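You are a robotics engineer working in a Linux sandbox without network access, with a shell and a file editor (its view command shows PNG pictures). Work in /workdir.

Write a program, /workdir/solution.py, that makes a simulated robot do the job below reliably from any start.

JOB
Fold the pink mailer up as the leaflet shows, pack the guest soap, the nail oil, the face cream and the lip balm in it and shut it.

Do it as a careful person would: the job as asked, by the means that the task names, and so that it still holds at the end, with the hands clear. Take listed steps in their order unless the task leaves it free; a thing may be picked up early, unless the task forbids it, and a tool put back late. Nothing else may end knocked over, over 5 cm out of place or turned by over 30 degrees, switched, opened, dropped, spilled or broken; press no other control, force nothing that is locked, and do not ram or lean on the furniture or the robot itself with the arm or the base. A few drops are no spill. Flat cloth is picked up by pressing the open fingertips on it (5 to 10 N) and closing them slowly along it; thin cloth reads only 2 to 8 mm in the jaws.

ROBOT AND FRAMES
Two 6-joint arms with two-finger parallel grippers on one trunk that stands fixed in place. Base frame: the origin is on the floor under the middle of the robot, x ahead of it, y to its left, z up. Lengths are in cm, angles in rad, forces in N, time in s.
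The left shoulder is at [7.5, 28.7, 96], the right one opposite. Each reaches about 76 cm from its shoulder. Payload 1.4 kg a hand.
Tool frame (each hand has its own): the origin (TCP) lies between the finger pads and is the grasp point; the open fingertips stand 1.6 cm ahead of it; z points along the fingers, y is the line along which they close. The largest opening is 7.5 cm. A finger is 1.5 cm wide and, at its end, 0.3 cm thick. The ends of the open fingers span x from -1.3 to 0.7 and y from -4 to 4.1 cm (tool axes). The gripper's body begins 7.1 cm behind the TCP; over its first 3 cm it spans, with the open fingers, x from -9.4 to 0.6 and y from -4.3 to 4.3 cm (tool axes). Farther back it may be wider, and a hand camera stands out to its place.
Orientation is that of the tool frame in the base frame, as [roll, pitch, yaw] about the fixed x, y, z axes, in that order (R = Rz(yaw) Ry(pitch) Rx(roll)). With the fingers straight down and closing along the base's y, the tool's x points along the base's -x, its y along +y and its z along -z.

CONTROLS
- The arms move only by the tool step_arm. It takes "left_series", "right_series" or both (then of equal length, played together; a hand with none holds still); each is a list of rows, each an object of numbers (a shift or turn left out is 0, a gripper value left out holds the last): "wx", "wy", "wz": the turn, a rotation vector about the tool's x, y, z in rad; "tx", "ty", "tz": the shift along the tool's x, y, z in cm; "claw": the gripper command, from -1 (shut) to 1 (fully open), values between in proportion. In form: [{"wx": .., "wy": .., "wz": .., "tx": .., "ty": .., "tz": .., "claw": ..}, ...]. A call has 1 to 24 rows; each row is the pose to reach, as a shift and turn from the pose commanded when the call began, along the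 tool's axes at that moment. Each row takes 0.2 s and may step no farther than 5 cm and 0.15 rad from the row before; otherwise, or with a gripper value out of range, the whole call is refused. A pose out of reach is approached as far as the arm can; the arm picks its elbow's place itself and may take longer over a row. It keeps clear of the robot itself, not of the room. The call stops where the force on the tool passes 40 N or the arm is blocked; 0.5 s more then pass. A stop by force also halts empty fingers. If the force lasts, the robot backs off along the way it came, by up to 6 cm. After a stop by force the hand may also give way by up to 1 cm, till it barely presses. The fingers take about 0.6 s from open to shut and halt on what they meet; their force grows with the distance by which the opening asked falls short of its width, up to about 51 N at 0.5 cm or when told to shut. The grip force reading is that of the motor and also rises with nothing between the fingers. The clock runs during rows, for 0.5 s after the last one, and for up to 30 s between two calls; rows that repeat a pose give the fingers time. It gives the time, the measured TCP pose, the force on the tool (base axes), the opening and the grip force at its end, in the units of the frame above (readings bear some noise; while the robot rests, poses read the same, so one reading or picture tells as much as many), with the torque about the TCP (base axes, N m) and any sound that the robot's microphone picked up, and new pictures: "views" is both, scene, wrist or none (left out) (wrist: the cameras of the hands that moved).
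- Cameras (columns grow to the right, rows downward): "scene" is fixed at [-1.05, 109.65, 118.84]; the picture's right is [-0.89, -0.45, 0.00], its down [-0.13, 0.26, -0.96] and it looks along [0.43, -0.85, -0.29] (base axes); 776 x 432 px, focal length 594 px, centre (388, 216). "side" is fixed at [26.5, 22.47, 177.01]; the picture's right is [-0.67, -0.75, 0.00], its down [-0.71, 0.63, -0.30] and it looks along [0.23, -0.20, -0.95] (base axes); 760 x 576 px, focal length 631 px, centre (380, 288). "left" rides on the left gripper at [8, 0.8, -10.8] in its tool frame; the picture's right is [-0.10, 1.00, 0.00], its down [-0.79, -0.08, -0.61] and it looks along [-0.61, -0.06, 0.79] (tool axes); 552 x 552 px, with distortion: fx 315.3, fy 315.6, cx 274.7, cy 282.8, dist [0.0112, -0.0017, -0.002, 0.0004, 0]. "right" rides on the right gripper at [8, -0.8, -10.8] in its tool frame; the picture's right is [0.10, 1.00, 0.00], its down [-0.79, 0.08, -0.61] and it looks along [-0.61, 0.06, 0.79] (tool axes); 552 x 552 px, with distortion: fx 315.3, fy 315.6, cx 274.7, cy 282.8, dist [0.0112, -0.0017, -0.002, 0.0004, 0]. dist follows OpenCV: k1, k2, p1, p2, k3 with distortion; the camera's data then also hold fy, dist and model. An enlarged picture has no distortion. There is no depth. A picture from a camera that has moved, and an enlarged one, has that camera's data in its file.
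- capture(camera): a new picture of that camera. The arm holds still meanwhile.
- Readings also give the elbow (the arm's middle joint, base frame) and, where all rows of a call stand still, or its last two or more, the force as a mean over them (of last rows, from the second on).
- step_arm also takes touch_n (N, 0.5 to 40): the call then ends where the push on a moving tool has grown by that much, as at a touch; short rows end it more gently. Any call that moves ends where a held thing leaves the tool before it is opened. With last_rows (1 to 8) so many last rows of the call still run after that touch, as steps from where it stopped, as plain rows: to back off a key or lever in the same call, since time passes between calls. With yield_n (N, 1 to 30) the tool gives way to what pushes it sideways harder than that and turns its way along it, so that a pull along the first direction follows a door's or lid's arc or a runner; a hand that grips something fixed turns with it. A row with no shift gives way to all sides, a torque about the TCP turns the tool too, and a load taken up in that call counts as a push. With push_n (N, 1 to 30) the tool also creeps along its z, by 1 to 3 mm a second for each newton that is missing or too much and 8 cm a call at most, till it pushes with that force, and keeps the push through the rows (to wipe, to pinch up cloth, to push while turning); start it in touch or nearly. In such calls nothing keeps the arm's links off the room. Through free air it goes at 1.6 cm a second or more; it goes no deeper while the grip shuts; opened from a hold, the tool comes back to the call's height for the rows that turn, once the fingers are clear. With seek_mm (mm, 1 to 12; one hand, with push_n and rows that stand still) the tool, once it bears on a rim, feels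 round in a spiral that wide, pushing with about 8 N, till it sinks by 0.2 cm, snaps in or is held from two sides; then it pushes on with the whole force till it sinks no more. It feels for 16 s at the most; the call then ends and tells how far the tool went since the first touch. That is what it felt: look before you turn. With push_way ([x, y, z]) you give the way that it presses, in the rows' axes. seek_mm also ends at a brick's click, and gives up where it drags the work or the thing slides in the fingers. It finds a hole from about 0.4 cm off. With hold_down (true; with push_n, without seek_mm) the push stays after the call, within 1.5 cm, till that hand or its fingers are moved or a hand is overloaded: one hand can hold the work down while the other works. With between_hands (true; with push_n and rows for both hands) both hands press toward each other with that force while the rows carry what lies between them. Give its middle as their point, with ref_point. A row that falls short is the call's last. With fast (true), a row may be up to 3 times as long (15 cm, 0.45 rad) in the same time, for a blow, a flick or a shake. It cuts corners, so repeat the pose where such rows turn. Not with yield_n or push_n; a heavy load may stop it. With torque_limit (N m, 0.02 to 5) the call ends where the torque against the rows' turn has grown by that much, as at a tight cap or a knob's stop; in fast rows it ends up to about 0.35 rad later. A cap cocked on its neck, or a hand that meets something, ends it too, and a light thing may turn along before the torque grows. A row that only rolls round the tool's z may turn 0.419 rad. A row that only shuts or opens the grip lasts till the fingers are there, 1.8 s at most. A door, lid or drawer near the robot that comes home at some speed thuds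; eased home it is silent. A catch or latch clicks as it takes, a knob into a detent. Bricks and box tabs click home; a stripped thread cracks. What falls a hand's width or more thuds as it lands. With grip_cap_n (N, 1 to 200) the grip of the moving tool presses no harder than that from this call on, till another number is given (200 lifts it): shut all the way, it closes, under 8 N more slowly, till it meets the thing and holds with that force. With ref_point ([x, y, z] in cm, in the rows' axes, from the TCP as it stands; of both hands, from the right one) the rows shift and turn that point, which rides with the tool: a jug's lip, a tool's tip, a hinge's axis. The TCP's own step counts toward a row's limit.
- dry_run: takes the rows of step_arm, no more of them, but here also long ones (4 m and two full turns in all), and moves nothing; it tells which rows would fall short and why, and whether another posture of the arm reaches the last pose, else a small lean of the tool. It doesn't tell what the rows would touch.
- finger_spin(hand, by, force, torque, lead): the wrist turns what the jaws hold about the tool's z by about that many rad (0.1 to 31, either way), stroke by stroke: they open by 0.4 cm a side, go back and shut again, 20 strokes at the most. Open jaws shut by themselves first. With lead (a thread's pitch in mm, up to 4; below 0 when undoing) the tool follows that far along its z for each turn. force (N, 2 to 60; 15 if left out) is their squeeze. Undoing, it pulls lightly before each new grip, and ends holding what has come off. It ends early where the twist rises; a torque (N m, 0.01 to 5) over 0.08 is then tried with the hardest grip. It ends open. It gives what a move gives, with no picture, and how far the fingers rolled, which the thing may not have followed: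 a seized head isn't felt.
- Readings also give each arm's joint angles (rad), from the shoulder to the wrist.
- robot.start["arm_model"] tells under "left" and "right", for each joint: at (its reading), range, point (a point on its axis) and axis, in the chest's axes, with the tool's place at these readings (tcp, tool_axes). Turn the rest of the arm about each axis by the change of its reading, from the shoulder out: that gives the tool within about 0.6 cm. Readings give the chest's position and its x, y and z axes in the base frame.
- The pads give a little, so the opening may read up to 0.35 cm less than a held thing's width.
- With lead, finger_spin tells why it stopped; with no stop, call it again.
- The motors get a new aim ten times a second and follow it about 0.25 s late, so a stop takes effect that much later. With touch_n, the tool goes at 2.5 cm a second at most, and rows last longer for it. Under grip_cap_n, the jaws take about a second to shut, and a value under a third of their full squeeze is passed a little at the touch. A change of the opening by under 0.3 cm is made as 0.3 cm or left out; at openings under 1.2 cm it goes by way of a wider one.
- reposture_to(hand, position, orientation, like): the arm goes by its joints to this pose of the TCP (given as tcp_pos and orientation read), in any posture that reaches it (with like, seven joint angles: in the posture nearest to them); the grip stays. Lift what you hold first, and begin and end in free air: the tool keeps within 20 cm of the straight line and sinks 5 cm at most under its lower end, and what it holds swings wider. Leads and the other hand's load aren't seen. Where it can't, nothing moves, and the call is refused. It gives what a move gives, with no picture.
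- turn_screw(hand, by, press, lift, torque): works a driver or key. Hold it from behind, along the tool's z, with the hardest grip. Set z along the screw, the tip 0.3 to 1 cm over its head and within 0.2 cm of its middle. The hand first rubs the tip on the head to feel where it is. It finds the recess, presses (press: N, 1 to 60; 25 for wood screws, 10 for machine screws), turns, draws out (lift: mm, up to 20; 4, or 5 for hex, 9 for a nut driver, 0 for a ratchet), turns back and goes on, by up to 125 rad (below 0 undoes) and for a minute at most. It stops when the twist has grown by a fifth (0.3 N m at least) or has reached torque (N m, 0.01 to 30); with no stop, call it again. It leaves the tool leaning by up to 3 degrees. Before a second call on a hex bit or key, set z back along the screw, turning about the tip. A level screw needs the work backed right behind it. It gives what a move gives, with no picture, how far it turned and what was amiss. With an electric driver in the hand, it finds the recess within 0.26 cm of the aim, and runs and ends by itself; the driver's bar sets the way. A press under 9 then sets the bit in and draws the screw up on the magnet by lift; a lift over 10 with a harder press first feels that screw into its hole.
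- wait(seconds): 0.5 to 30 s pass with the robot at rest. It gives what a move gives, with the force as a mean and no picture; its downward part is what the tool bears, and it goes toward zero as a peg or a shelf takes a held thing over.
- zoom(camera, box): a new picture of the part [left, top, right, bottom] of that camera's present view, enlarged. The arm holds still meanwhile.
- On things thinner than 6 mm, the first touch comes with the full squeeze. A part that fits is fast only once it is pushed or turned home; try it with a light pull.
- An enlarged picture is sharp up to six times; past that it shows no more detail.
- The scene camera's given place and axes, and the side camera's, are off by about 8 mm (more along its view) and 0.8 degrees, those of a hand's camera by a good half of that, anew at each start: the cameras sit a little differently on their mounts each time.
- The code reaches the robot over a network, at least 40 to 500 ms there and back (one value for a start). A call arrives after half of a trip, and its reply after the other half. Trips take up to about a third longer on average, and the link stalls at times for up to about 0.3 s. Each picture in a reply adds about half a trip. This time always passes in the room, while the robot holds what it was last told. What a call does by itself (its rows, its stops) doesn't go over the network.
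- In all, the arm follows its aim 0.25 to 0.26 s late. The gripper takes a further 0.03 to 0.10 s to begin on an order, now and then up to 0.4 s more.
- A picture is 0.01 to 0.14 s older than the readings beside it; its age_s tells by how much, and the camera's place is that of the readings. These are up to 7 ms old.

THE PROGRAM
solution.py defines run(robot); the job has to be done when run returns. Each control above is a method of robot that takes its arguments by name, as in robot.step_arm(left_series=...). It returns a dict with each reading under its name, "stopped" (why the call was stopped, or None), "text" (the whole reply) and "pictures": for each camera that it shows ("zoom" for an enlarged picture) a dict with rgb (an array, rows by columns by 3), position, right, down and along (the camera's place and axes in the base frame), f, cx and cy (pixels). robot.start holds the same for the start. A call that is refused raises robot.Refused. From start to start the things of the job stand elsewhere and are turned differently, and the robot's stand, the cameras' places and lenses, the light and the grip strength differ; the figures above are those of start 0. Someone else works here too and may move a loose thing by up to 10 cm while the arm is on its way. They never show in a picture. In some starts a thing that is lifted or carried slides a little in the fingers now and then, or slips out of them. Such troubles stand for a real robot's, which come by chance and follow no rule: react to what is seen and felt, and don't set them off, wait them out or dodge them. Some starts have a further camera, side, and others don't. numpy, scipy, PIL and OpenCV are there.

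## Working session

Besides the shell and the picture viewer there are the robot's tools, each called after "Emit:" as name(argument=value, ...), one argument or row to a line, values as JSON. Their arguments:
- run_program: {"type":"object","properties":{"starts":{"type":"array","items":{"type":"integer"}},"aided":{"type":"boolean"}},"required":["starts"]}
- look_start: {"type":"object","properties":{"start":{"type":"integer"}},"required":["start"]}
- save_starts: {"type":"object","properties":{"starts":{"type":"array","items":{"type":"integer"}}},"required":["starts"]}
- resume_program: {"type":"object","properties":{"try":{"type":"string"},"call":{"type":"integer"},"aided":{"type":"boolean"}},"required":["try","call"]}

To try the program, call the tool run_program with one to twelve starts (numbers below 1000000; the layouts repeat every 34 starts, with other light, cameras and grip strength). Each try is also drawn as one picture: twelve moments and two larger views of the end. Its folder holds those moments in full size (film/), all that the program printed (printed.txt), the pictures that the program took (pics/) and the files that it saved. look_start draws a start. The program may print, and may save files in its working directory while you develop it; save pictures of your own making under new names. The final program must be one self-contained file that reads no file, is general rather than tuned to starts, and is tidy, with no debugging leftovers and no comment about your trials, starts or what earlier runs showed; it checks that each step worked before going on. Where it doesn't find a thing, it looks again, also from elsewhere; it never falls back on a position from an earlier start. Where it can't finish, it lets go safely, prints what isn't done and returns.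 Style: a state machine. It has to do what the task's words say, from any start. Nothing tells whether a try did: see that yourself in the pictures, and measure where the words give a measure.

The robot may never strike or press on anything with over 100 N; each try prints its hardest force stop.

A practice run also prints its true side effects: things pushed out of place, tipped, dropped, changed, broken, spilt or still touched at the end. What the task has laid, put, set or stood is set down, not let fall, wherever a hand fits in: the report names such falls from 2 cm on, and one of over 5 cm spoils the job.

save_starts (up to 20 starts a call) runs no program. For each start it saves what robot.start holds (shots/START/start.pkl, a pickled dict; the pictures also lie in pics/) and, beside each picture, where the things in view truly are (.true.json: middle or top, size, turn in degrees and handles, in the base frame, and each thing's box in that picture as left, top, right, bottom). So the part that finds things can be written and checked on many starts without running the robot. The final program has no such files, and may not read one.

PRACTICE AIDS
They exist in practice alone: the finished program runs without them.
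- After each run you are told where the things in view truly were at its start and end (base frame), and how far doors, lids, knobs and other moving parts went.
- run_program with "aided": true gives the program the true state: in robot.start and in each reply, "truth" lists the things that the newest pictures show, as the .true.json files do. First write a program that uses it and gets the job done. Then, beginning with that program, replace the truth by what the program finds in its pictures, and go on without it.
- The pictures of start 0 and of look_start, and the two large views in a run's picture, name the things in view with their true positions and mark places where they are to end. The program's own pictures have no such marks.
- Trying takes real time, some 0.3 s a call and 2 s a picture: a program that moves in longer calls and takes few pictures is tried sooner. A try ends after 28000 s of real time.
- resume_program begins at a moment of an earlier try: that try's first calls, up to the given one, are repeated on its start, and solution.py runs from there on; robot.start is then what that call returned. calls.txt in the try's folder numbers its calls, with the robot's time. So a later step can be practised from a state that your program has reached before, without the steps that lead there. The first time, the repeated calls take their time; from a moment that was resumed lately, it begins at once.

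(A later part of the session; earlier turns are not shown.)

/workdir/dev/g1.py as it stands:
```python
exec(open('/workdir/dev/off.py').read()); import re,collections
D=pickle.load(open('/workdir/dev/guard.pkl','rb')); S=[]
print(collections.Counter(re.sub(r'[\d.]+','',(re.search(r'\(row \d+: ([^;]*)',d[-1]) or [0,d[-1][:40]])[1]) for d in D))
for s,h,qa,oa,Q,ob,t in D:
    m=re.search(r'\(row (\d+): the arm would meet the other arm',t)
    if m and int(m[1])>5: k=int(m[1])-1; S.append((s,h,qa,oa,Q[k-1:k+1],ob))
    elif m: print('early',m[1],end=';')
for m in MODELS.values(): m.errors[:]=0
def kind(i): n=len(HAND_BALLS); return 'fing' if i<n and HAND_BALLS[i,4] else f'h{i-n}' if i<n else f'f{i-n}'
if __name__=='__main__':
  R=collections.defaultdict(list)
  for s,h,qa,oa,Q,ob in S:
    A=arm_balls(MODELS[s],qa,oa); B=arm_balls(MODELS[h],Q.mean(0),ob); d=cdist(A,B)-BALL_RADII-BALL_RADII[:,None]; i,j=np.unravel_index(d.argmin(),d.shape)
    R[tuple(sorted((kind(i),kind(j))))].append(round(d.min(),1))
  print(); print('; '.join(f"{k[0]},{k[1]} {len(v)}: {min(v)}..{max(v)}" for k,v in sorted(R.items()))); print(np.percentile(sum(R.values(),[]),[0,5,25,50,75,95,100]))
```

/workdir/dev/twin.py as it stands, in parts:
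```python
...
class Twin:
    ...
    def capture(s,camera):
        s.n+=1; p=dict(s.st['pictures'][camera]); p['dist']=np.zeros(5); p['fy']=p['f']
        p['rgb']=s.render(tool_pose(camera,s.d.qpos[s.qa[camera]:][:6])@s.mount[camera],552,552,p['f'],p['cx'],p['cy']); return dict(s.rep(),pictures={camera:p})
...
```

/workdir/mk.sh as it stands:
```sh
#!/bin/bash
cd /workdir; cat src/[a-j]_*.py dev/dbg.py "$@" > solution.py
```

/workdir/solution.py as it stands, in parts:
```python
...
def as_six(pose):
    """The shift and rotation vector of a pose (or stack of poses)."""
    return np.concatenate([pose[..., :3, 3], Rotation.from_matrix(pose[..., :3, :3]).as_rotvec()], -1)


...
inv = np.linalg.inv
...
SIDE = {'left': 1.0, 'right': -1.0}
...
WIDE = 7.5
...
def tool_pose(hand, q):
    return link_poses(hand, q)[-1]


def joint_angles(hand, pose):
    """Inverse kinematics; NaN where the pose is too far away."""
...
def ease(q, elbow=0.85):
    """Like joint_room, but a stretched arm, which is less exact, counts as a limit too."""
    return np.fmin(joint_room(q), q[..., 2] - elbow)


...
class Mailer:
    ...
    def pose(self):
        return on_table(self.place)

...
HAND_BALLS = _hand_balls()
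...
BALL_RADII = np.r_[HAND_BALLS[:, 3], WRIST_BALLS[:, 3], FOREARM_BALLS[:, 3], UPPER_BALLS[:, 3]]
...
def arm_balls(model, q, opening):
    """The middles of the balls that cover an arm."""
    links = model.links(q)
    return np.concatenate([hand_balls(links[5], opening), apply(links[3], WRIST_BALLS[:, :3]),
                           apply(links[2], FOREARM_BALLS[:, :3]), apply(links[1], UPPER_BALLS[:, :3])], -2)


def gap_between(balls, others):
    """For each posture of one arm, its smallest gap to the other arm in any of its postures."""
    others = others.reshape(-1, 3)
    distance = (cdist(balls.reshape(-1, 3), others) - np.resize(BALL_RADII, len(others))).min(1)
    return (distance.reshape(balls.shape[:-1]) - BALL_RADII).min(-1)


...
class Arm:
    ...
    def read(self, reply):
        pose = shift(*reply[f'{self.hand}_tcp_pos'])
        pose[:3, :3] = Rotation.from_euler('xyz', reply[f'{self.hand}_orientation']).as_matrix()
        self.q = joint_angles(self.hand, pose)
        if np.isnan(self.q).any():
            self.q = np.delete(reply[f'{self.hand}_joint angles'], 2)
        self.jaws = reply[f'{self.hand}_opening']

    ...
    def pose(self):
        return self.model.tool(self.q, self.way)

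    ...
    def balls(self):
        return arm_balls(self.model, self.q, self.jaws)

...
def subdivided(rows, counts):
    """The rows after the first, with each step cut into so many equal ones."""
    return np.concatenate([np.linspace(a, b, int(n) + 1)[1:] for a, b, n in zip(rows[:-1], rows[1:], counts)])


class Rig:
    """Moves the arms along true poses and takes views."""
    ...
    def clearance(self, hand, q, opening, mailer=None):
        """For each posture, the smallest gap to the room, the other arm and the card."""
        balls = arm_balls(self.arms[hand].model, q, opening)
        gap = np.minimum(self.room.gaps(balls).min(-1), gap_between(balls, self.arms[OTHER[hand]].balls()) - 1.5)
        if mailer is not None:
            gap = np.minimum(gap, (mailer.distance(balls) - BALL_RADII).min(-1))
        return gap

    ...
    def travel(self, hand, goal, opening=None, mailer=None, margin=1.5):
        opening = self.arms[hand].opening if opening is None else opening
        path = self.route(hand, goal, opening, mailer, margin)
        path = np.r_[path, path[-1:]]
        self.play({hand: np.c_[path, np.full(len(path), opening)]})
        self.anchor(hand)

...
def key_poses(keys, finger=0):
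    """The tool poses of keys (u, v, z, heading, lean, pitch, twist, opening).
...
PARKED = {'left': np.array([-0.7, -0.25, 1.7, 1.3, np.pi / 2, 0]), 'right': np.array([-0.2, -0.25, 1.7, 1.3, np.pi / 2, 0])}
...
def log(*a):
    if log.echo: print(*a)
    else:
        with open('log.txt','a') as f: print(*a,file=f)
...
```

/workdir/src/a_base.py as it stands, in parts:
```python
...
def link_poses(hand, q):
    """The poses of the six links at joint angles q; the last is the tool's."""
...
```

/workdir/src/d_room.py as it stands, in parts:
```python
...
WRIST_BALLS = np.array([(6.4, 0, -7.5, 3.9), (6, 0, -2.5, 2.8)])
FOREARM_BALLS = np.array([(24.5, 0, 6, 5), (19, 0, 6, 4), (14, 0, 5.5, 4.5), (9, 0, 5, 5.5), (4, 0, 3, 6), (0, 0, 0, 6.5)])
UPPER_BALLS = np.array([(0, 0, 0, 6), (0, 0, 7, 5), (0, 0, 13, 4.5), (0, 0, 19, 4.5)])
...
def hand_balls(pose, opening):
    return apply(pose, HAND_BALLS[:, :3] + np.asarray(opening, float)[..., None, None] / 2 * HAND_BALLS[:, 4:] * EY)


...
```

View /workdir/runs/028_start4/film/07_125s.png

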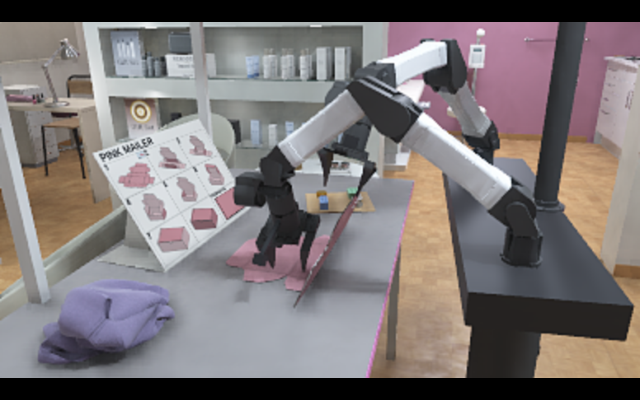

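```bash
cd /workdir && cat dev/f3.py dev/off.py; python dev/g1.py; python - <<'EOF'
import pickle
D=pickle.load(open('/workdir/dev/guard.pkl','rb')); print(len(D))
for d in D[:6]: print(d[-1][:600]); print()
EOF
```

```text
def main(robot):
    b=restore(robot,CK); rig=b.rig; r=rig.robot; R=rig.random; D=[]
    def poses(h,lo,hi,n=4000):
        p=R.uniform(lo,hi,(n,3)); a=R.uniform([-180,-70,-56],[180,70,45],(n,3)); q=joint_angles(h,key_poses(np.c_[p,a,np.zeros((n,2))])); return q[ease(q)>.1]
    for rep in range(8):
        s,h=('left','right') if rep%4<3 else ('right','left'); A,B=rig.arms[s],rig.arms[h]
        try:
            rig.travel(h,PARKED[h],R.choice([0,7.5]),margin=5); q=poses(s,[28,-5,82],[45,15,86]); q=q[rig.clearance(s,q,WIDE)>6]; rig.travel(s,q[0],R.choice([0,7.5]),margin=5)
        except Trouble as x: log(x); continue
        ob=A.balls(); n=0
        for g in poses(h,A.pose[:3,3]-[20,20,6],A.pose[:3,3]+[10,10,10]):
            via=poses(h,[15,-25,80],[50,25,110],300)[0]; path=subdivided(np.array([B.told,via,g]),[100,100]); gap=gap_between(arm_balls(B.model,path,B.opening),ob)
            if gap.min()>-2 or gap[:100].min()<9: continue
            i,j=np.argmax(gap<7),np.argmax(gap<-2); idx=np.r_[33,66,100,(100+i)/2,np.linspace(i,j,20)]; Q=np.array([np.interp(idx,np.arange(200),c) for c in path.T]).T
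            st=as_six(inv(tool_pose(h,B.told))@tool_pose(h,Q))
            try: t=robot.dry_run(**{h+'_series':[dict(zip('tx ty tz wx wy wz'.split(),map(float,x))) for x in st]})['text']
            except robot.Refused as x: t='REF '+str(x)
            D.append((s,h,A.q,A.opening,Q,B.opening,t)); n+=1
            if n>=35: break
    pickle.dump(D,open('D.pkl','wb')); log(len(D)); [log(d[-1][:500]) for d in D[:3]]
import glob,sys,time
for f in sorted(glob.glob('/workdir/src/[a-j]_*.py'))+['/workdir/dev/dbg.py']: exec(open(f).read())
def load_view(f,bal=None):
    d=pickle.load(open(f,'rb')); p=dict(d['pic']); p['rgb']=cv2.imdecode(p['rgb'],-1); b=WhiteBalance(); b.counts=d['counts'].copy()
    o=d['other']; own=d['own'] if 'own' in d else apply(d['pose']@inv(MODELS[d['hand']].camera(d['q'])),arm_balls(MODELS[d['hand']],d['q'],d['jaws']))
    v=View(p,b,d['hand'],d['q'],d['way'],d['pose'],np.r_[np.c_[own,BALL_RADII+.35][BEHIND_TIP<10],np.c_[o,BALL_RADII[:len(o)]+.5]]); v.d=d; v.name=f.split('/')[-1][4:-4]; return v
def load_views(run,pat='*'): return [load_view(f) for f in sorted(glob.glob(f'/workdir/runs/{run}/view{pat}.pkl'))]
def models(n=0):
    st=pickle.load(open(f'/workdir/shots/{n}/start.pkl','rb')); return {h:Arm(h,st).model for h in SIDE}
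def sheet(ims,cols,name='sheet'):
    ims=[np.clip(i,0,255).astype(np.uint8) for i in ims]; ims+= [0*ims[0]]*(-len(ims)%cols)
    cv2.imwrite(f'/workdir/pics/{name}.png',np.vstack([np.hstack(ims[i:i+cols]) for i in range(0,len(ims),cols)])[...,::-1])
def overlay(v,m,k=1):
    im=cv2.resize(np.clip(v.rgb,0,255).astype(np.uint8),None,fx=k,fy=k); e=Edges(m,v)
    for p,o in zip(e.pixel,e.outline): cv2.circle(im,tuple(np.round(((p+.5)*k-.5)*8).astype(int).tolist()),6,(0,255,0) if o else (0,0,255),-1,cv2.LINE_AA,3)
    return im
MODELS=models()
log.echo=True
Counter({'the arm would meet the other arm': 173, 'every row is in reach': 94, "the arm would meet the robot's body": 11, 'joint  at its end ( is at the shoulder)': 2})

f0,f0 8: -1.6..0.4; f0,f1 2: -2.4..-0.3; f0,f10 1: -1.2..-1.2; f0,f2 11: -0.9..0.5; f0,f3 5: -0.7..0.1; f0,f4 3: -1.8..-0.7; f0,f5 2: -0.6..1.0; f0,f6 1: 1.4..1.4; f0,f7 1: 1.7..1.7; f0,fing 36: -1.4..0.6; f0,h-14 2: -0.4..-0.2; f0,h-2 2: -1.0..-0.4; f0,h-3 6: -1.8..-0.7; f0,h-4 4: -1.4..0.5; f0,h-6 1: -0.9..-0.9; f0,h-7 2: -1.0..0.9; f0,h-8 1: -1.5..-1.5; f1,f2 4: -1.0..0.3; f1,f3 1: -0.4..-0.4; f1,fing 6: -1.6..-0.5; f1,h-3 1: -0.6..-0.6; f2,fing 7: -0.7..0.7; f2,h-4 1: -1.1..-1.1; f2,h-6 1: 0.4..0.4; f3,fing 2: -0.7..0.6; fing,fing 18: -2.3..-0.0; fing,h-11 2: -1.5..-0.9; fing,h-12 2: -1.2..-0.2; fing,h-14 5: -1.6..-0.4; fing,h-2 1: -1.0..-1.0; fing,h-5 9: -2.3..-0.6; fing,h-6 6: -1.9..-0.2; fing,h-7 6: -2.6..-0.7; fing,h-8 3: -1.1..-0.1; fing,h-9 4: -1.8..-1.0; h-11,h-8 1: -0.9..-0.9; h-12,h-6 1: -1.5..-1.5; h-14,h-14 1: -0.9..-0.9; h-2,h-6 1: -1.7..-1.7; h-3,h-5 1: -2.6..-2.6; h-6,h-6 1: -0.2..-0.2
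[-2.6  -1.94 -1.2  -0.7  -0.2   0.5   1.7 ]
280
right hand would fall short: row 8, 9, 10, 11, 12, 13, 14, 15, 16, 17, 18, 19, 20, 21, 22, 23, 24 (row 8: the arm would meet the other arm; short by 0.5 cm and 0.017 rad; no clear posture reaches the last pose from here; it does with the tool turned by [0.367, 0.244, 0.279] rad about the base axes)

right hand would fall short: row 14, 15, 16, 17, 18, 19, 20, 21, 22, 23, 24 (row 14: the arm would meet the other arm; short by 1.4 cm and 0.14 rad; no clear posture reaches the last pose from here)

right hand would fall short: row 17, 18, 19, 20, 21, 22, 23, 24 (row 17: the arm would meet the other arm; short by 0.6 cm and 0.017 rad; no clear posture reaches the last pose from here; it does with the tool turned by [0.332, 0.401, 0.052] rad about the base axes)

right hand would fall short: row 14, 15, 16, 17, 18, 19, 20, 21, 22, 23, 24 (row 14: the arm would meet the other arm; short by 0.8 cm and 0.07 rad; no clear posture reaches the last pose from here)

right hand would fall short: row 20, 21, 22, 23, 24 (row 20: the arm would meet the other arm; short by 0.8 cm and 0.017 rad; no clear posture reaches the last pose from here; it does with the tool turned by [0.227, -0.122, -0.017] rad about the base axes)

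right hand would fall short: row 15, 16, 17, 18, 19, 20, 21, 22, 23, 24 (row 15: the arm would meet the other arm; short by 0.6 cm and 0.017 rad; no clear posture reaches the last pose from here)
```

```bash
cd /workdir && cat > dev/f3.py <<'EOF'
def main(robot):
    rig=Rig(robot); R=rig.random=np.random.default_rng(int(sum(robot.start['pictures']['left']['rgb'][0,:,0].astype(int)))); D=[]; nh=len(HAND_BALLS)
    for a in rig.arms.values(): a.model.errors[:]=0
    grp=np.r_[np.where(HAND_BALLS[:,4]!=0,0,np.where(HAND_BALLS[:,0]>2,2,1)),3,3,4,4,5,5,6,6,7,7,7,7]
    def poses(h,lo,hi,n=4000):
        p=R.uniform(lo,hi,(n,3)); a=R.uniform([-180,-65,-56],[180,65,45],(n,3)); q=joint_angles(h,key_poses(np.c_[p,a,np.zeros((n,2))])); return q[ease(q)>.1]
    for rep in range(8):
        s,h=('left','right') if rep%2 else ('right','left'); A,B=rig.arms[s],rig.arms[h]
        try:
            rig.travel(h,PARKED['left'],R.choice([0,7.5]),margin=5); y=-SIDE[s]*8; q=poses(s,[28,y-12,84],[50,y+12,88]); q=q[rig.clearance(s,q,WIDE)>6]; rig.travel(s,q[0],R.choice([0,7.5]),margin=5)
        except Trouble as x: log(x); continue
        ob=A.balls(); n=0; seen={}
        for g in poses(h,A.pose[:3,3]-[25,20,6],A.pose[:3,3]+[10,20,20],8000):
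            via=poses(h,[15,-25,80],[50,25,110],300)[0]; path=subdivided(np.array([B.told,via,g]),[100,100]); bb=arm_balls(B.model,path,B.opening); gap=gap_between(bb,ob)
            if gap.min()>-1.5 or gap[:100].min()<9: continue
            i,j=np.argmax(gap<5),np.argmax(gap<max(-3,gap.min()+.01)); idx=np.r_[33,66,100,(100+i)/2,np.linspace(i,j,20)]; Q=np.array([np.interp(idx,np.arange(200),c) for c in path.T]).T
            d=cdist(bb[np.argmax(gap<0)],ob)-BALL_RADII-BALL_RADII[:,None]; k=tuple(sorted(grp[list(np.unravel_index(d.argmin(),d.shape))])); seen[k]=seen.get(k,0)+1
            if seen[k]>3: continue
            st=as_six(inv(tool_pose(h,B.told))@tool_pose(h,Q))
            try: t=robot.dry_run(**{h+'_series':[dict(zip('tx ty tz wx wy wz'.split(),map(float,x))) for x in st]})['text']
            except robot.Refused as x: t='REF '+str(x)
            D.append((s,h,A.q,A.opening,Q,B.opening,t,A.told)); n+=1
            if n>=35: break
    pickle.dump(D,open('D.pkl','wb')); log(len(D))
EOF
./mk.sh dev/x.py dev/m.py dev/f3.py && cat > /tmp/a.py <<'EOF'
exec(open('/workdir/solution.py').read()); import sys,os,glob; exec(open('/workdir/dev/twin.py').read()); log.echo=True; os.chdir('/tmp')
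tw=Twin(4); tw.dry_run=lambda **k: dict(text='x'); main(tw)
EOF
time python /tmp/a.py
```

```text
217
real	1m40.890s
user	1m40.237s
sys	0m0.495s
```

Emit:
run_program(
  starts=[0,1,2,3,4,5],
  aided=true,
)

```text
start 0: the program ran to its end; ended at 190 s after 214 calls; force stops 0; side effects: none; picture: runs/029_start0/film.png
truly, at the start (base frame, cm): pink mailer middle [38.8, 15.2, 74.1], turned -89.0 degrees; guest soap middle [48.0, -21.3, 75.6], turned 52.0 degrees; pink mailer inside top [39.2, 15.3, 74.3], turned -89.0 degrees; nail oil middle [61.1, -20.9, 75.8], turned 52.0 degrees; face cream middle [53.5, -14.5, 75.9], turned 52.0 degrees; lip balm middle [55.7, -27.7, 75.4], turned 52.0 degrees; pink mailer right front ear middle [30.6, 3.6, 74.1], turned to -0.0 degrees (shut 90.0, open 0.0); pink mailer front wall middle [30.3, 15.1, 74.1], turned to 0.0 degrees (shut 90.0, open 0.0); pink mailer right outer wall middle [39.0, 3.0, 74.1], turned to -0.0 degrees (shut 90.0, open 0.0); pink mailer right wall top middle [39.1, -0.2, 74.1], turned to 0.0 degrees (shut 90.0, open 0.0); pink mailer right inner wall middle [39.2, -3.4, 74.1], turned to 0.0 degrees (shut 90.0, open 0.0); pink mailer left front ear middle [30.2, 26.6, 74.1], turned to -0.0 degrees (shut 90.0, open 0.0); pink mailer right back ear middle [47.4, 3.9, 74.1], turned to 0.0 degrees (shut 90.0, open 0.0); pink mailer back wall middle [47.4, 15.4, 74.1], turned to -0.0 degrees (shut 90.0, open 0.0); pink mailer left outer wall middle [38.6, 27.5, 74.1], turned to -0.0 degrees (shut 90.0, open 0.0); pink mailer left wall top middle [38.5, 30.7, 74.1], turned to 0.0 degrees (shut 90.0, open 0.0)
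truly, at the end (base frame, cm): pink mailer middle [38.8, 15.2, 74.1], turned -89.0 degrees; guest soap middle [48.0, -21.3, 75.6], turned 52.0 degrees; pink mailer inside top [39.2, 15.3, 74.3], turned -89.0 degrees; nail oil middle [61.1, -20.9, 75.8], turned 52.0 degrees; face cream middle [53.5, -14.5, 75.9], turned 52.0 degrees; lip balm middle [55.7, -27.7, 75.4], turned 52.0 degrees; pink mailer right wall top middle [39.1, -0.2, 74.1], turned to 0.0 degrees (shut 90.0, open 0.0); pink mailer right inner wall middle [39.2, -3.4, 74.1], turned to 0.0 degrees (shut 90.0, open 0.0); pink mailer right outer wall middle [39.0, 3.0, 74.1], turned to -0.0 degrees (shut 90.0, open 0.0); pink mailer right back ear middle [47.4, 3.9, 74.1], turned to 0.0 degrees (shut 90.0, open 0.0); pink mailer right front ear middle [30.6, 3.6, 74.1], turned to -0.0 degrees (shut 90.0, open 0.0); pink mailer right lid wing middle [56.0, 5.2, 74.1], turned to 0.0 degrees (shut 90.0, open 0.0); pink mailer back wall middle [47.4, 15.4, 74.1], turned to -0.0 degrees (shut 90.0, open 0.0); pink mailer front wall middle [30.3, 15.1, 74.1], turned to 0.0 degrees (shut 90.0, open 0.0); pink mailer lid middle [55.8, 15.6, 74.1], turned to -0.0 degrees (shut 90.0, open 0.0); gift goods board middle [54.6, -21.1, 74.3], turned 52.0 degrees
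truly, parts that move: pink mailer right front ear turns from 90 (shut) to 0 (open) degrees: -0 at the start, -0 to -0 on the way, -0 at the end; pink mailer front wall turns from 90 (shut) to 0 (open) degrees: 0 at the start, 0 to 0 on the way, 0 at the end; pink mailer right outer wall turns from 90 (shut) to 0 (open) degrees: -0 at the start, -0 to -0 on the way, -0 at the end; pink mailer right wall top turns from 90 (shut) to 0 (open) degrees: 0 at the start, 0 to 0 on the way, 0 at the end; pink mailer right inner wall turns from 90 (shut) to 0 (open) degrees: 0 at the start, 0 to 0 on the way, 0 at the end; pink mailer left front ear turns from 90 (shut) to 0 (open) degrees: -0 at the start, -0 to -0 on the way, -0 at the end; pink mailer right back ear turns from 90 (shut) to 0 (open) degrees: 0 at the start, 0 to 0 on the way, 0 at the end; pink mailer back wall turns from 90 (shut) to 0 (open) degrees: -0 at the start, -0 to -0 on the way, -0 at the end

start 1: the program ran to its end; ended at 253 s after 243 calls; force stops 0; side effects: none; picture: runs/029_start1/film.png
truly, at the start (base frame, cm): pink mailer middle [41.2, 19.0, 74.1], turned -89.0 degrees; guest soap middle [44.1, -17.6, 75.6], turned -112.0 degrees; pink mailer inside top [41.6, 19.0, 74.3], turned -89.0 degrees; nail oil middle [31.7, -21.7, 75.8], turned -112.0 degrees; face cream middle [40.9, -25.7, 75.9], turned -112.0 degrees; lip balm middle [34.9, -13.6, 75.4], turned -112.0 degrees; pink mailer front wall middle [32.7, 18.9, 74.1], turned to 0.0 degrees (shut 90.0, open 0.0); pink mailer right front ear middle [32.9, 7.4, 74.1], turned to -0.0 degrees (shut 90.0, open 0.0); pink mailer right outer wall middle [41.4, 6.7, 74.1], turned to -0.0 degrees (shut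 90.0, open 0.0); pink mailer right wall top middle [41.4, 3.5, 74.1], turned to 0.0 degrees (shut 90.0, open 0.0); pink mailer back wall middle [49.8, 19.1, 74.1], turned to -0.0 degrees (shut 90.0, open 0.0); pink mailer left front ear middle [32.6, 30.4, 74.1], turned to -0.0 degrees (shut 90.0, open 0.0); pink mailer left outer wall middle [41.0, 31.2, 74.1], turned to -0.0 degrees (shut 90.0, open 0.0); pink mailer right back ear middle [49.8, 7.6, 74.1], turned to 0.0 degrees (shut 90.0, open 0.0); pink mailer right inner wall middle [41.4, 0.3, 74.1], turned to 0.0 degrees (shut 90.0, open 0.0); pink mailer left wall top middle [41.0, 34.5, 74.1], turned to 0.0 degrees (shut 90.0, open 0.0)
truly, at the end (base frame, cm): pink mailer middle [41.2, 19.0, 74.1], turned -89.0 degrees; guest soap middle [44.1, -17.6, 75.6], turned -112.0 degrees; pink mailer inside top [41.6, 19.0, 74.3], turned -89.0 degrees; nail oil middle [31.7, -21.7, 75.8], turned -112.0 degrees; face cream middle [40.9, -25.7, 75.9], turned -112.0 degrees; lip balm middle [34.9, -13.6, 75.4], turned -112.0 degrees; gift goods board middle [37.9, -19.7, 74.3], turned -112.0 degrees; pink mailer right inner wall middle [41.4, 0.3, 74.1], turned to 0.0 degrees (shut 90.0, open 0.0); pink mailer right wall top middle [41.4, 3.5, 74.1], turned to 0.0 degrees (shut 90.0, open 0.0); pink mailer right outer wall middle [41.4, 6.7, 74.1], turned to -0.0 degrees (shut 90.0, open 0.0); pink mailer right front ear middle [32.9, 7.4, 74.1], turned to -0.0 degrees (shut 90.0, open 0.0); pink mailer right back ear middle [49.8, 7.6, 74.1], turned to 0.0 degrees (shut 90.0, open 0.0); pink mailer right lid wing middle [58.4, 8.9, 74.1], turned to 0.0 degrees (shut 90.0, open 0.0); pink mailer front wall middle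 [32.7, 18.9, 74.1], turned to 0.0 degrees (shut 90.0, open 0.0); pink mailer back wall middle [49.8, 19.1, 74.1], turned to -0.0 degrees (shut 90.0, open 0.0); pink mailer lid middle [58.1, 19.2, 74.1], turned to -0.0 degrees (shut 90.0, open 0.0)
truly, parts that move: pink mailer front wall turns from 90 (shut) to 0 (open) degrees: 0 at the start, 0 to 0 on the way, 0 at the end; pink mailer right front ear turns from 90 (shut) to 0 (open) degrees: -0 at the start, -0 to -0 on the way, -0 at the end; pink mailer right outer wall turns from 90 (shut) to 0 (open) degrees: -0 at the start, -0 to -0 on the way, -0 at the end; pink mailer right wall top turns from 90 (shut) to 0 (open) degrees: 0 at the start, 0 to 0 on the way, 0 at the end; pink mailer back wall turns from 90 (shut) to 0 (open) degrees: -0 at the start, -0 to -0 on the way, -0 at the end; pink mailer left front ear turns from 90 (shut) to 0 (open) degrees: -0 at the start, -0 to -0 on the way, -0 at the end; pink mailer left outer wall turns from 90 (shut) to 0 (open) degrees: -0 at the start, -0 to -0 on the way, -0 at the end; pink mailer right back ear turns from 90 (shut) to 0 (open) degrees: 0 at the start, 0 to 0 on the way, 0 at the end

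start 2: the program ran to its end; ended at 227 s after 173 calls; force stops 0; side effects: none; picture: runs/029_start2/film.png
truly, at the start (base frame, cm): pink mailer middle [42.3, 26.3, 74.1], turned -96.0 degrees; guest soap middle [40.2, -17.2, 75.6], turned 58.0 degrees; pink mailer inside top [42.7, 26.3, 74.3], turned -96.0 degrees; nail oil middle [53.1, -15.4, 75.8], turned 58.0 degrees; face cream middle [44.7, -9.9, 75.9], turned 58.0 degrees; lip balm middle [48.5, -22.8, 75.4], turned 58.0 degrees; pink mailer right front ear middle [32.8, 15.8, 74.1], turned to -0.0 degrees (shut 90.0, open 0.0); pink mailer right wall top middle [40.7, 10.9, 74.1], turned to 0.0 degrees (shut 90.0, open 0.0); pink mailer right inner wall middle [40.4, 7.7, 74.1], turned to 0.0 degrees (shut 90.0, open 0.0); pink mailer right outer wall middle [41.1, 14.1, 74.1], turned to -0.0 degrees (shut 90.0, open 0.0); pink mailer front wall middle [33.9, 27.2, 74.1], turned to 0.0 degrees (shut 90.0, open 0.0); pink mailer right back ear middle [49.5, 14.0, 74.1], turned to 0.0 degrees (shut 90.0, open 0.0); pink mailer back wall middle [50.9, 25.4, 74.1], turned to -0.0 degrees (shut 90.0, open 0.0); pink mailer right lid wing middle [58.2, 14.2, 74.1], turned to 0.0 degrees (shut 90.0, open 0.0); pink mailer left front ear middle [35.2, 38.6, 74.1], turned to -0.0 degrees (shut 90.0, open 0.0); pink mailer left outer wall middle [43.6, 38.5, 74.1], turned to -0.0 degrees (shut 90.0, open 0.0)
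truly, at the end (base frame, cm): pink mailer middle [42.3, 26.3, 74.1], turned -96.0 degrees; guest soap middle [40.2, -17.2, 75.6], turned 58.0 degrees; pink mailer inside top [42.7, 26.3, 74.3], turned -96.0 degrees; nail oil middle [53.1, -15.4, 75.8], turned 58.0 degrees; face cream middle [44.7, -9.9, 75.9], turned 58.0 degrees; lip balm middle [48.5, -22.8, 75.4], turned 58.0 degrees; gift goods board middle [46.6, -16.3, 74.3], turned 58.0 degrees; pink mailer right inner wall middle [40.4, 7.7, 74.1], turned to 0.0 degrees (shut 90.0, open 0.0); pink mailer right wall top middle [40.7, 10.9, 74.1], turned to 0.0 degrees (shut 90.0, open 0.0); pink mailer right outer wall middle [41.1, 14.1, 74.1], turned to -0.0 degrees (shut 90.0, open 0.0); pink mailer right front ear middle [32.8, 15.8, 74.1], turned to -0.0 degrees (shut 90.0, open 0.0); pink mailer right back ear middle [49.5, 14.0, 74.1], turned to 0.0 degrees (shut 90.0, open 0.0); pink mailer right lid wing middle [58.2, 14.2, 74.1], turned to 0.0 degrees (shut 90.0, open 0.0)
truly, parts that move: pink mailer right front ear turns from 90 (shut) to 0 (open) degrees: -0 at the start, -0 to -0 on the way, -0 at the end; pink mailer right wall top turns from 90 (shut) to 0 (open) degrees: 0 at the start, 0 to 0 on the way, 0 at the end; pink mailer right inner wall turns from 90 (shut) to 0 (open) degrees: 0 at the start, 0 to 0 on the way, 0 at the end; pink mailer right outer wall turns from 90 (shut) to 0 (open) degrees: -0 at the start, -0 to -0 on the way, -0 at the end; pink mailer front wall turns from 90 (shut) to 0 (open) degrees: 0 at the start, 0 to 0 on the way, 0 at the end; pink mailer right back ear turns from 90 (shut) to 0 (open) degrees: 0 at the start, 0 to 0 on the way, 0 at the end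; pink mailer back wall turns from 90 (shut) to 0 (open) degrees: -0 at the start, -0 to -0 on the way, -0 at the end; pink mailer right lid wing turns from 90 (shut) to 0 (open) degrees: 0 at the start, 0 to 0 on the way, 0 at the end

start 3: the program ran to its end; ended at 232 s after 228 calls; force stops 0; side effects: none; picture: runs/029_start3/film.png
truly, at the start (base frame, cm): pink mailer middle [46.2, 23.2, 74.1], turned -82.0 degrees; guest soap middle [63.4, -19.7, 75.6], turned 161.0 degrees; pink mailer inside top [46.6, 23.2, 74.3], turned -82.0 degrees; nail oil middle [58.7, -7.5, 75.8], turned 161.0 degrees; face cream middle [55.2, -16.9, 75.9], turned 161.0 degrees; lip balm middle [67.0, -10.4, 75.4], turned 161.0 degrees; pink mailer right front ear middle [39.4, 10.7, 74.1], turned to -0.0 degrees (shut 90.0, open 0.0); pink mailer front wall middle [37.7, 22.0, 74.1], turned to 0.0 degrees (shut 90.0, open 0.0); pink mailer right outer wall middle [47.8, 11.0, 74.1], turned to -0.0 degrees (shut 90.0, open 0.0); pink mailer right wall top middle [48.3, 7.8, 74.1], turned to 0.0 degrees (shut 90.0, open 0.0); pink mailer right inner wall middle [48.7, 4.7, 74.1], turned to 0.0 degrees (shut 90.0, open 0.0); pink mailer left front ear middle [36.3, 33.4, 74.1], turned to -0.0 degrees (shut 90.0, open 0.0); pink mailer right back ear middle [56.1, 12.9, 74.1], turned to 0.0 degrees (shut 90.0, open 0.0); pink mailer back wall middle [54.6, 24.3, 74.1], turned to -0.0 degrees (shut 90.0, open 0.0); pink mailer left outer wall middle [44.5, 35.3, 74.1], turned to -0.0 degrees (shut 90.0, open 0.0); pink mailer left wall top middle [44.1, 38.5, 74.1], turned to 0.0 degrees (shut 90.0, open 0.0)
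truly, at the end (base frame, cm): pink mailer middle [46.2, 23.2, 74.1], turned -82.0 degrees; guest soap middle [63.4, -19.7, 75.6], turned 161.0 degrees; pink mailer inside top [46.6, 23.2, 74.3], turned -82.0 degrees; nail oil middle [58.7, -7.5, 75.8], turned 161.0 degrees; face cream middle [55.2, -16.9, 75.9], turned 161.0 degrees; lip balm middle [67.0, -10.4, 75.4], turned 161.0 degrees; pink mailer right inner wall middle [48.7, 4.7, 74.1], turned to 0.0 degrees (shut 90.0, open 0.0); pink mailer right front ear middle [39.4, 10.7, 74.1], turned to -0.0 degrees (shut 90.0, open 0.0); pink mailer right wall top middle [48.3, 7.8, 74.1], turned to 0.0 degrees (shut 90.0, open 0.0); pink mailer right outer wall middle [47.8, 11.0, 74.1], turned to -0.0 degrees (shut 90.0, open 0.0); gift goods board middle [61.1, -13.6, 74.3], turned 161.0 degrees; pink mailer right back ear middle [56.1, 12.9, 74.1], turned to 0.0 degrees (shut 90.0, open 0.0); pink mailer front wall middle [37.7, 22.0, 74.1], turned to 0.0 degrees (shut 90.0, open 0.0); pink mailer right lid wing middle [64.4, 15.3, 74.1], turned to 0.0 degrees (shut 90.0, open 0.0); pink mailer back wall middle [54.6, 24.3, 74.1], turned to -0.0 degrees (shut 90.0, open 0.0); pink mailer left front ear middle [36.3, 33.4, 74.1], turned to -0.0 degrees (shut 90.0, open 0.0)
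truly, parts that move: pink mailer right front ear turns from 90 (shut) to 0 (open) degrees: -0 at the start, -0 to -0 on the way, -0 at the end; pink mailer front wall turns from 90 (shut) to 0 (open) degrees: 0 at the start, 0 to 0 on the way, 0 at the end; pink mailer right outer wall turns from 90 (shut) to 0 (open) degrees: -0 at the start, -0 to -0 on the way, -0 at the end; pink mailer right wall top turns from 90 (shut) to 0 (open) degrees: 0 at the start, 0 to 0 on the way, 0 at the end; pink mailer right inner wall turns from 90 (shut) to 0 (open) degrees: 0 at the start, 0 to 0 on the way, 0 at the end; pink mailer left front ear turns from 90 (shut) to 0 (open) degrees: -0 at the start, -0 to -0 on the way, -0 at the end; pink mailer right back ear turns from 90 (shut) to 0 (open) degrees: 0 at the start, 0 to 0 on the way, 0 at the end; pink mailer back wall turns from 90 (shut) to 0 (open) degrees: -0 at the start, -0 to -0 on the way, -0 at the end

start 4: the program ran to its end; ended at 218 s after 223 calls; force stops 0; side effects: none; picture: runs/029_start4/film.png
truly, at the start (base frame, cm): pink mailer middle [42.2, 14.6, 74.1], turned -95.0 degrees; guest soap middle [43.9, -30.7, 75.6], turned 105.0 degrees; pink mailer inside top [42.6, 14.6, 74.3], turned -95.0 degrees; nail oil middle [51.5, -20.0, 75.8], turned 105.0 degrees; face cream middle [41.7, -22.2, 75.9], turned 105.0 degrees; lip balm middle [53.7, -28.4, 75.4], turned 105.0 degrees; pink mailer front wall middle [33.7, 15.3, 74.1], turned to 0.0 degrees (shut 90.0, open 0.0); pink mailer right front ear middle [32.9, 3.8, 74.1], turned to -0.0 degrees (shut 90.0, open 0.0); pink mailer right outer wall middle [41.3, 2.4, 74.1], turned to -0.0 degrees (shut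 90.0, open 0.0); pink mailer right wall top middle [41.0, -0.9, 74.1], turned to 0.0 degrees (shut 90.0, open 0.0); pink mailer left front ear middle [34.8, 26.7, 74.1], turned to -0.0 degrees (shut 90.0, open 0.0); pink mailer right inner wall middle [40.7, -4.0, 74.1], turned to 0.0 degrees (shut 90.0, open 0.0); pink mailer back wall middle [50.8, 13.9, 74.1], turned to -0.0 degrees (shut 90.0, open 0.0); pink mailer right back ear middle [49.7, 2.5, 74.1], turned to 0.0 degrees (shut 90.0, open 0.0); pink mailer left outer wall middle [43.2, 26.8, 74.1], turned to -0.0 degrees (shut 90.0, open 0.0); pink mailer left wall top middle [43.5, 30.0, 74.1], turned to 0.0 degrees (shut 90.0, open 0.0)
truly, at the end (base frame, cm): pink mailer middle [42.2, 14.6, 74.1], turned -95.0 degrees; guest soap middle [43.9, -30.7, 75.6], turned 105.0 degrees; pink mailer inside top [42.6, 14.6, 74.3], turned -95.0 degrees; nail oil middle [51.5, -20.0, 75.8], turned 105.0 degrees; face cream middle [41.7, -22.2, 75.9], turned 105.0 degrees; lip balm middle [53.7, -28.4, 75.4], turned 105.0 degrees; pink mailer right inner wall middle [40.7, -4.0, 74.1], turned to 0.0 degrees (shut 90.0, open 0.0); pink mailer right front ear middle [32.9, 3.8, 74.1], turned to -0.0 degrees (shut 90.0, open 0.0); pink mailer right wall top middle [41.0, -0.9, 74.1], turned to 0.0 degrees (shut 90.0, open 0.0); pink mailer right outer wall middle [41.3, 2.4, 74.1], turned to -0.0 degrees (shut 90.0, open 0.0); pink mailer right back ear middle [49.7, 2.5, 74.1], turned to 0.0 degrees (shut 90.0, open 0.0); gift goods board middle [47.7, -25.3, 74.3], turned 105.0 degrees; pink mailer front wall middle [33.7, 15.3, 74.1], turned to 0.0 degrees (shut 90.0, open 0.0); pink mailer right lid wing middle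 [58.4, 2.9, 74.1], turned to 0.0 degrees (shut 90.0, open 0.0); pink mailer back wall middle [50.8, 13.9, 74.1], turned to -0.0 degrees (shut 90.0, open 0.0); pink mailer left front ear middle [34.8, 26.7, 74.1], turned to -0.0 degrees (shut 90.0, open 0.0)
truly, parts that move: pink mailer front wall turns from 90 (shut) to 0 (open) degrees: 0 at the start, 0 to 0 on the way, 0 at the end; pink mailer right front ear turns from 90 (shut) to 0 (open) degrees: -0 at the start, -0 to -0 on the way, -0 at the end; pink mailer right outer wall turns from 90 (shut) to 0 (open) degrees: -0 at the start, -0 to -0 on the way, -0 at the end; pink mailer right wall top turns from 90 (shut) to 0 (open) degrees: 0 at the start, 0 to 0 on the way, 0 at the end; pink mailer left front ear turns from 90 (shut) to 0 (open) degrees: -0 at the start, -0 to -0 on the way, -0 at the end; pink mailer right inner wall turns from 90 (shut) to 0 (open) degrees: 0 at the start, 0 to 0 on the way, 0 at the end; pink mailer back wall turns from 90 (shut) to 0 (open) degrees: -0 at the start, -0 to -0 on the way, -0 at the end; pink mailer right back ear turns from 90 (shut) to 0 (open) degrees: 0 at the start, 0 to 0 on the way, 0 at the end

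start 5: the program ran to its end; ended at 297 s after 219 calls; force stops 0; side effects: none; picture: runs/029_start5/film.png
truly, at the start (base frame, cm): pink mailer middle [48.5, 15.6, 74.1], turned -142.0 degrees; guest soap middle [42.3, -21.0, 75.6], turned -36.0 degrees; pink mailer inside top [48.8, 15.3, 74.3], turned -142.0 degrees; nail oil middle [43.2, -34.0, 75.8], turned -36.0 degrees; face cream middle [49.3, -26.1, 75.9], turned -36.0 degrees; lip balm middle [36.2, -28.9, 75.4], turned -36.0 degrees; pink mailer right inner wall middle [33.7, 4.2, 74.1], turned to 0.0 degrees (shut 90.0, open 0.0); pink mailer right wall top middle [36.2, 6.1, 74.1], turned to 0.0 degrees (shut 90.0, open 0.0); pink mailer right outer wall middle [38.8, 8.1, 74.1], turned to -0.0 degrees (shut 90.0, open 0.0); pink mailer right front ear middle [34.3, 15.2, 74.1], turned to -0.0 degrees (shut 90.0, open 0.0); pink mailer right back ear middle [44.6, 1.9, 74.1], turned to 0.0 degrees (shut 90.0, open 0.0); gift goods board middle [42.8, -27.5, 74.3], turned -36.0 degrees; pink mailer front wall middle [43.3, 22.3, 74.1], turned to 0.0 degrees (shut 90.0, open 0.0); pink mailer right lid wing middle [50.7, -4.2, 74.1], turned to 0.0 degrees (shut 90.0, open 0.0); pink mailer back wall middle [53.7, 8.8, 74.1], turned to -0.0 degrees (shut 90.0, open 0.0); pink mailer lid middle [58.9, 2.2, 74.1], turned to -0.0 degrees (shut 90.0, open 0.0)
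truly, at the end (base frame, cm): pink mailer middle [48.5, 15.6, 74.1], turned -142.0 degrees; guest soap middle [42.3, -21.0, 75.6], turned -36.0 degrees; pink mailer inside top [48.8, 15.3, 74.3], turned -142.0 degrees; nail oil middle [43.2, -34.0, 75.8], turned -36.0 degrees; face cream middle [49.3, -26.1, 75.9], turned -36.0 degrees; lip balm middle [36.2, -28.9, 75.4], turned -36.0 degrees; pink mailer right back ear middle [44.6, 1.9, 74.1], turned to 0.0 degrees (shut 90.0, open 0.0); pink mailer right lid wing middle [50.7, -4.2, 74.1], turned to 0.0 degrees (shut 90.0, open 0.0); pink mailer right inner wall middle [33.7, 4.2, 74.1], turned to 0.0 degrees (shut 90.0, open 0.0); pink mailer right wall top middle [36.2, 6.1, 74.1], turned to 0.0 degrees (shut 90.0, open 0.0); pink mailer right outer wall middle [38.8, 8.1, 74.1], turned to -0.0 degrees (shut 90.0, open 0.0); pink mailer back wall middle [53.7, 8.8, 74.1], turned to -0.0 degrees (shut 90.0, open 0.0); pink mailer lid middle [58.9, 2.2, 74.1], turned to -0.0 degrees (shut 90.0, open 0.0); pink mailer tuck flap middle [63.8, -4.2, 74.1], turned to -0.0 degrees (shut 90.0, open 0.0); pink mailer right front ear middle [34.3, 15.2, 74.1], turned to -0.0 degrees (shut 90.0, open 0.0); gift goods board middle [42.8, -27.5, 74.3], turned -36.0 degrees
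truly, parts that move: pink mailer right inner wall turns from 90 (shut) to 0 (open) degrees: 0 at the start, 0 to 0 on the way, 0 at the end; pink mailer right wall top turns from 90 (shut) to 0 (open) degrees: 0 at the start, 0 to 0 on the way, 0 at the end; pink mailer right outer wall turns from 90 (shut) to 0 (open) degrees: -0 at the start, -0 to -0 on the way, -0 at the end; pink mailer right front ear turns from 90 (shut) to 0 (open) degrees: -0 at the start, -0 to -0 on the way, -0 at the end; pink mailer right back ear turns from 90 (shut) to 0 (open) degrees: 0 at the start, 0 to 0 on the way, 0 at the end; pink mailer front wall turns from 90 (shut) to 0 (open) degrees: 0 at the start, 0 to 0 on the way, 0 at the end; pink mailer right lid wing turns from 90 (shut) to 0 (open) degrees: 0 at the start, 0 to 0 on the way, 0 at the end; pink mailer back wall turns from 90 (shut) to 0 (open) degrees: -0 at the start, -0 to -0 on the way, -0 at the end
```

```bash
cd /workdir && python - <<'EOF'
import pickle,glob
D=pickle.load(open('dev/guard.pkl','rb'))[:280]
for f in glob.glob('runs/029_*/D.pkl'): D+=[d[:7] for d in pickle.load(open(f,'rb'))]
pickle.dump(D,open('dev/guard.pkl','wb')); print(len(D))
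EOF
cat > dev/g2.py <<'EOF'
__name__='x'; exec(open('/workdir/dev/g1.py').read())
from scipy.optimize import least_squares
n=len(HAND_BALLS); print(len(S))
LA=np.array([link_poses(s,qa) for s,h,qa,oa,Q,ob in S]); LB=np.array([link_poses(h,Q.mean(0)) for s,h,qa,oa,Q,ob in S]); OA=np.array([x[3] for x in S]); OB=np.array([x[5] for x in S])
FING=HAND_BALLS[HAND_BALLS[:,4]!=0]; nf=len(FING)
B0=np.r_[HAND_BALLS[nf:,:4],WRIST_BALLS,FOREARM_BALLS,UPPER_BALLS]; LK=np.r_[[5]*(n-nf),3,3,[2]*6,[1]*4]
def cent(L,o,B): return np.concatenate([hand_balls(L[:,5],o)[:,:nf],np.einsum('nkij,kj->nki',L[:,LK,:3,:3],B[:,:3])+L[:,LK,:3,3]],1)
def pairs(B,fr):
    rad=np.r_[FING[:,3]+fr,B[:,3]]; a,b=cent(LA,OA,B),cent(LB,OB,B); d=np.linalg.norm(a[:,:,None]-b[:,None],axis=3)-rad-rad[:,None]; k=d.reshape(len(d),-1).argmin(1); return np.unravel_index(k,d.shape[1:])
def gaps(B,fr,ij):
    rad=np.r_[FING[:,3]+fr,B[:,3]]; a,b=cent(LA,OA,B),cent(LB,OB,B); r=np.arange(len(a)); return np.linalg.norm(a[r,ij[0]]-b[r,ij[1]],axis=1)-rad[ij[0]]-rad[ij[1]]
def report(B,fr):
    ij=pairs(B,fr); g=gaps(B,fr,ij); print('all',np.percentile(g,[0,1,5,25,50,75,95,99,100]))
    for k in range(len(B)):
        x=g[(ij[0]==k+nf)|(ij[1]==k+nf)]; print(LK[k],B[k],len(x),np.percentile(x,[5,50,95,100]) if len(x) else '')
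    x=g[(ij[0]<nf)&(ij[1]<nf)]; print('ff',np.percentile(x,[5,50,95,100]))
report(B0,0); x=np.r_[0,B0.ravel()]; x0=x.copy()
for it in range(8):
    ij=pairs(x[1:].reshape(-1,4),x[0]); x=least_squares(lambda y:np.r_[gaps(y[1:].reshape(-1,4),y[0],ij),.5*(y-x0),1.*(y-x)],x,max_nfev=3).x
print(x[0]); report(x[1:].reshape(-1,4),x[0])
EOF
python dev/g2.py
```

```text
1423
Counter({'the arm would meet the other arm': 1105, 'every row is in reach': 186, "the arm would meet the robot's body": 93, 'joint  at its end ( is at the shoulder)': 37, 'joint ,  at its end ( is at the shoulder)': 2})
1105Traceback (most recent call last):
  File "/workdir/dev/g2.py", line 17, in <module>
    report(B0,0); x=np.r_[0,B0.ravel()]; x0=x.copy()
    ~~~~~~^^^^^^
  File "/workdir/dev/g2.py", line 13, in report
    ij=pairs(B,fr); g=gaps(B,fr,ij); print('all',np.percentile(g,[0,1,5,25,50,75,95,99,100]))
  File "/workdir/dev/g2.py", line 9, in pairs
    rad=np.r_[FING[:,3]+fr,B[:,3]]; a,b=cent(LA,OA,B),cent(LB,OB,B); d=np.linalg.norm(a[:,:,None]-b[:,None],axis=3)-rad-rad[:,None]; k=d.reshape(len(d),-1).argmin(1); return np.unravel_index(k,d.shape[1:])
                                        ~~~~^^^^^^^^^
  File "/workdir/dev/g2.py", line 7, in cent
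    def cent(L,o,B): return np.concatenate([hand_balls(L[:,5],o)[:,:nf],np.einsum('nkij,kj->nki',L[:,LK,:3,:3],B[:,:3])+L[:,LK,:3,3]],1)
                                                                        ~~~~~~~~~~~~~~~~~~~~~~~~~~~~~~~~~~~~~~~~~~~~~~~^~~~~~~~~~~~~
ValueError: operands could not be broadcast together with shapes (1105,26,3) (26,1105,3) 
```

```bash
cd /workdir && sed -i 's/+L\[:,LK,:3,3\]/+L[:,LK][...,:3,3]/' dev/g2.py && python dev/g2.py
```

```text
Counter({'the arm would meet the other arm': 1105, 'every row is in reach': 186, "the arm would meet the robot's body": 93, 'joint  at its end ( is at the shoulder)': 37, 'joint ,  at its end ( is at the shoulder)': 2})
1105
all [-2.93 -2.51 -2.08 -1.28 -0.64 -0.12  0.63  1.75  2.6 ]
5 [-1.  -2.9 -8.3  1.5] 55 [-2.52 -1.14  0.18  0.63]
5 [-1.   0.  -8.3  1.5] 11 [-2.13 -1.82 -1.34 -1.15]
5 [-1.   2.9 -8.3  1.5] 40 [-2.3  -0.99  0.82  0.94]
5 [-4.4 -2.9 -8.3  1.5] 19 [-2.03 -1.47 -0.2   0.1 ]
5 [-4.4  0.  -8.3  1.5] 7 [-2.11 -1.81 -1.49 -1.44]
5 [-4.4  2.9 -8.3  1.5] 17 [-2.01 -1.07  0.04  0.47]
5 [-7.8 -2.9 -8.3  1.5] 47 [-1.84 -0.66  0.53  1.24]
5 [-7.8  0.  -8.3  1.5] 32 [-2.3  -1.4   0.54  1.02]
5 [-7.8  2.9 -8.3  1.5] 59 [-2.13 -0.84  0.4   1.67]
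5 [ -4.4   0.  -12.    3. ] 50 [-2.57 -1.65 -0.22  0.06]
5 [ -4.4   0.  -16.6   3.3] 28 [-1.41 -0.42  0.59  0.77]
5 [  8.7   0.  -11.7   1.7] 143 [-2.15 -1.    0.32  2.56]
5 [  5.5   0.  -11.5   1. ] 37 [-2.01 -1.23 -0.4   1.92]
5 [  2.5   0.  -11.5   1. ] 13 [-1.56 -0.96 -0.15  0.1 ]
3 [ 6.4  0.  -7.5  3.9] 521 [-1.75 -0.43  0.66  1.96]
3 [ 6.   0.  -2.5  2.8] 87 [-2.31 -0.62  0.37  0.97]
2 [24.5  0.   6.   5. ] 211 [-1.18 -0.17  0.55  1.42]
2 [19.  0.  6.  4.] 39 [-1.13 -0.29  0.76  2.56]
2 [14.   0.   5.5  4.5] 49 [-1.98 -0.96  0.36  1.89]
2 [9.  0.  5.  5.5] 32 [-1.8  -0.29  1.31  1.91]
2 [4. 0. 3. 6.] 16 [-1.31  1.39  2.12  2.6 ]
2 [0.  0.  0.  6.5] 13 [-1.24 -0.19  2.37  2.49]
1 [0. 0. 0. 6.] 1 [-1.4 -1.4 -1.4 -1.4]
1 [0. 0. 7. 5.] 3 [-1.71 -1.31 -1.27 -1.27]
1 [ 0.   0.  13.   4.5] 4 [-1.31 -1.22 -1.12 -1.11]
1 [ 0.   0.  19.   4.5] 3 [-0.58 -0.01  0.13  0.14]
ff [-2.23 -1.42 -0.43 -0.01]
-0.46552762272353865
all [-1.93 -1.26 -0.87 -0.36 -0.02  0.33  0.89  1.44  2.78]
5 [-0.64 -3.89 -8.26  0.56] 28 [-0.68 -0.1   0.89  1.17]
5 [-0.94 -0.21 -9.02  0.38] 6 [-0.5  -0.2   0.05  0.1 ]
5 [ 0.72  3.5  -7.16  0.47] 35 [-0.56 -0.06  0.82  1.29]
5 [-3.93 -4.1  -7.43  0.64] 25 [-0.75 -0.09  0.6   0.98]
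5 [-4.27  0.28 -8.81  0.5 ] 4 [-0.11 -0.03  0.    0.  ]
5 [-4.3   3.61 -8.49  0.62] 23 [-0.68  0.    0.4   0.46]
5 [-8.86 -3.27 -8.3   0.62] 40 [-1.03 -0.02  0.65  0.67]
5 [-9.16 -1.15 -7.02  0.88] 56 [-0.75  0.02  0.62  1.37]
5 [-8.62  4.37 -8.2   0.18] 31 [-0.64  0.1   0.55  0.76]
5 [ -4.65   0.61 -13.49   2.02] 13 [-1.01  0.08  0.44  0.48]
5 [ -4.47   0.06 -15.42   2.98] 39 [-0.63  0.04  0.62  1.03]
5 [  9.15   0.04 -12.3    1.07] 121 [-0.8  -0.11  1.02  2.78]
5 [  6.27  -0.67 -10.73   0.01] 21 [-0.84 -0.07  0.94  2.6 ]
5 [  2.07  -0.07 -11.24   0.46] 16 [-0.56 -0.03  0.61  0.92]
3 [ 6.73  0.01 -7.63  3.37] 535 [-0.81  0.02  0.98  2.15]
3 [ 6.38 -0.07 -4.99  3.16] 166 [-0.64 -0.04  0.74  1.47]
2 [25.03  0.    5.67  5.01] 249 [-0.81  0.03  0.83  1.47]
2 [20.48  0.15  6.2   4.28] 86 [-0.76 -0.01  0.8   2.78]
2 [14.6  -0.19  6.5   3.65] 32 [-0.71 -0.14  0.82  1.55]
2 [ 8.28 -0.39  6.05  4.68] 8 [-0.48 -0.08  0.41  0.49]
2 [ 2.07 -0.03  4.81  8.18] 53 [-0.94  0.09  0.64  1.01]
2 [-0.87 -0.01  0.26  6.3 ] 5 [-0.36  0.1   0.25  0.25]
1 [ 0.    0.38 -0.28  5.53] 1 [-0.11 -0.11 -0.11 -0.11]
1 [-0.17 -0.19  7.01  3.87] 3 [-0.19 -0.16  0.04  0.07]
1 [-0.35  0.14 12.98  3.86] 4 [-0.13 -0.04  0.05  0.06]
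1 [-0.   -0.16 19.03  4.53] 3 [-0.04  0.02  0.03  0.03]
ff [-1.24 -0.49  0.3   0.81]
```

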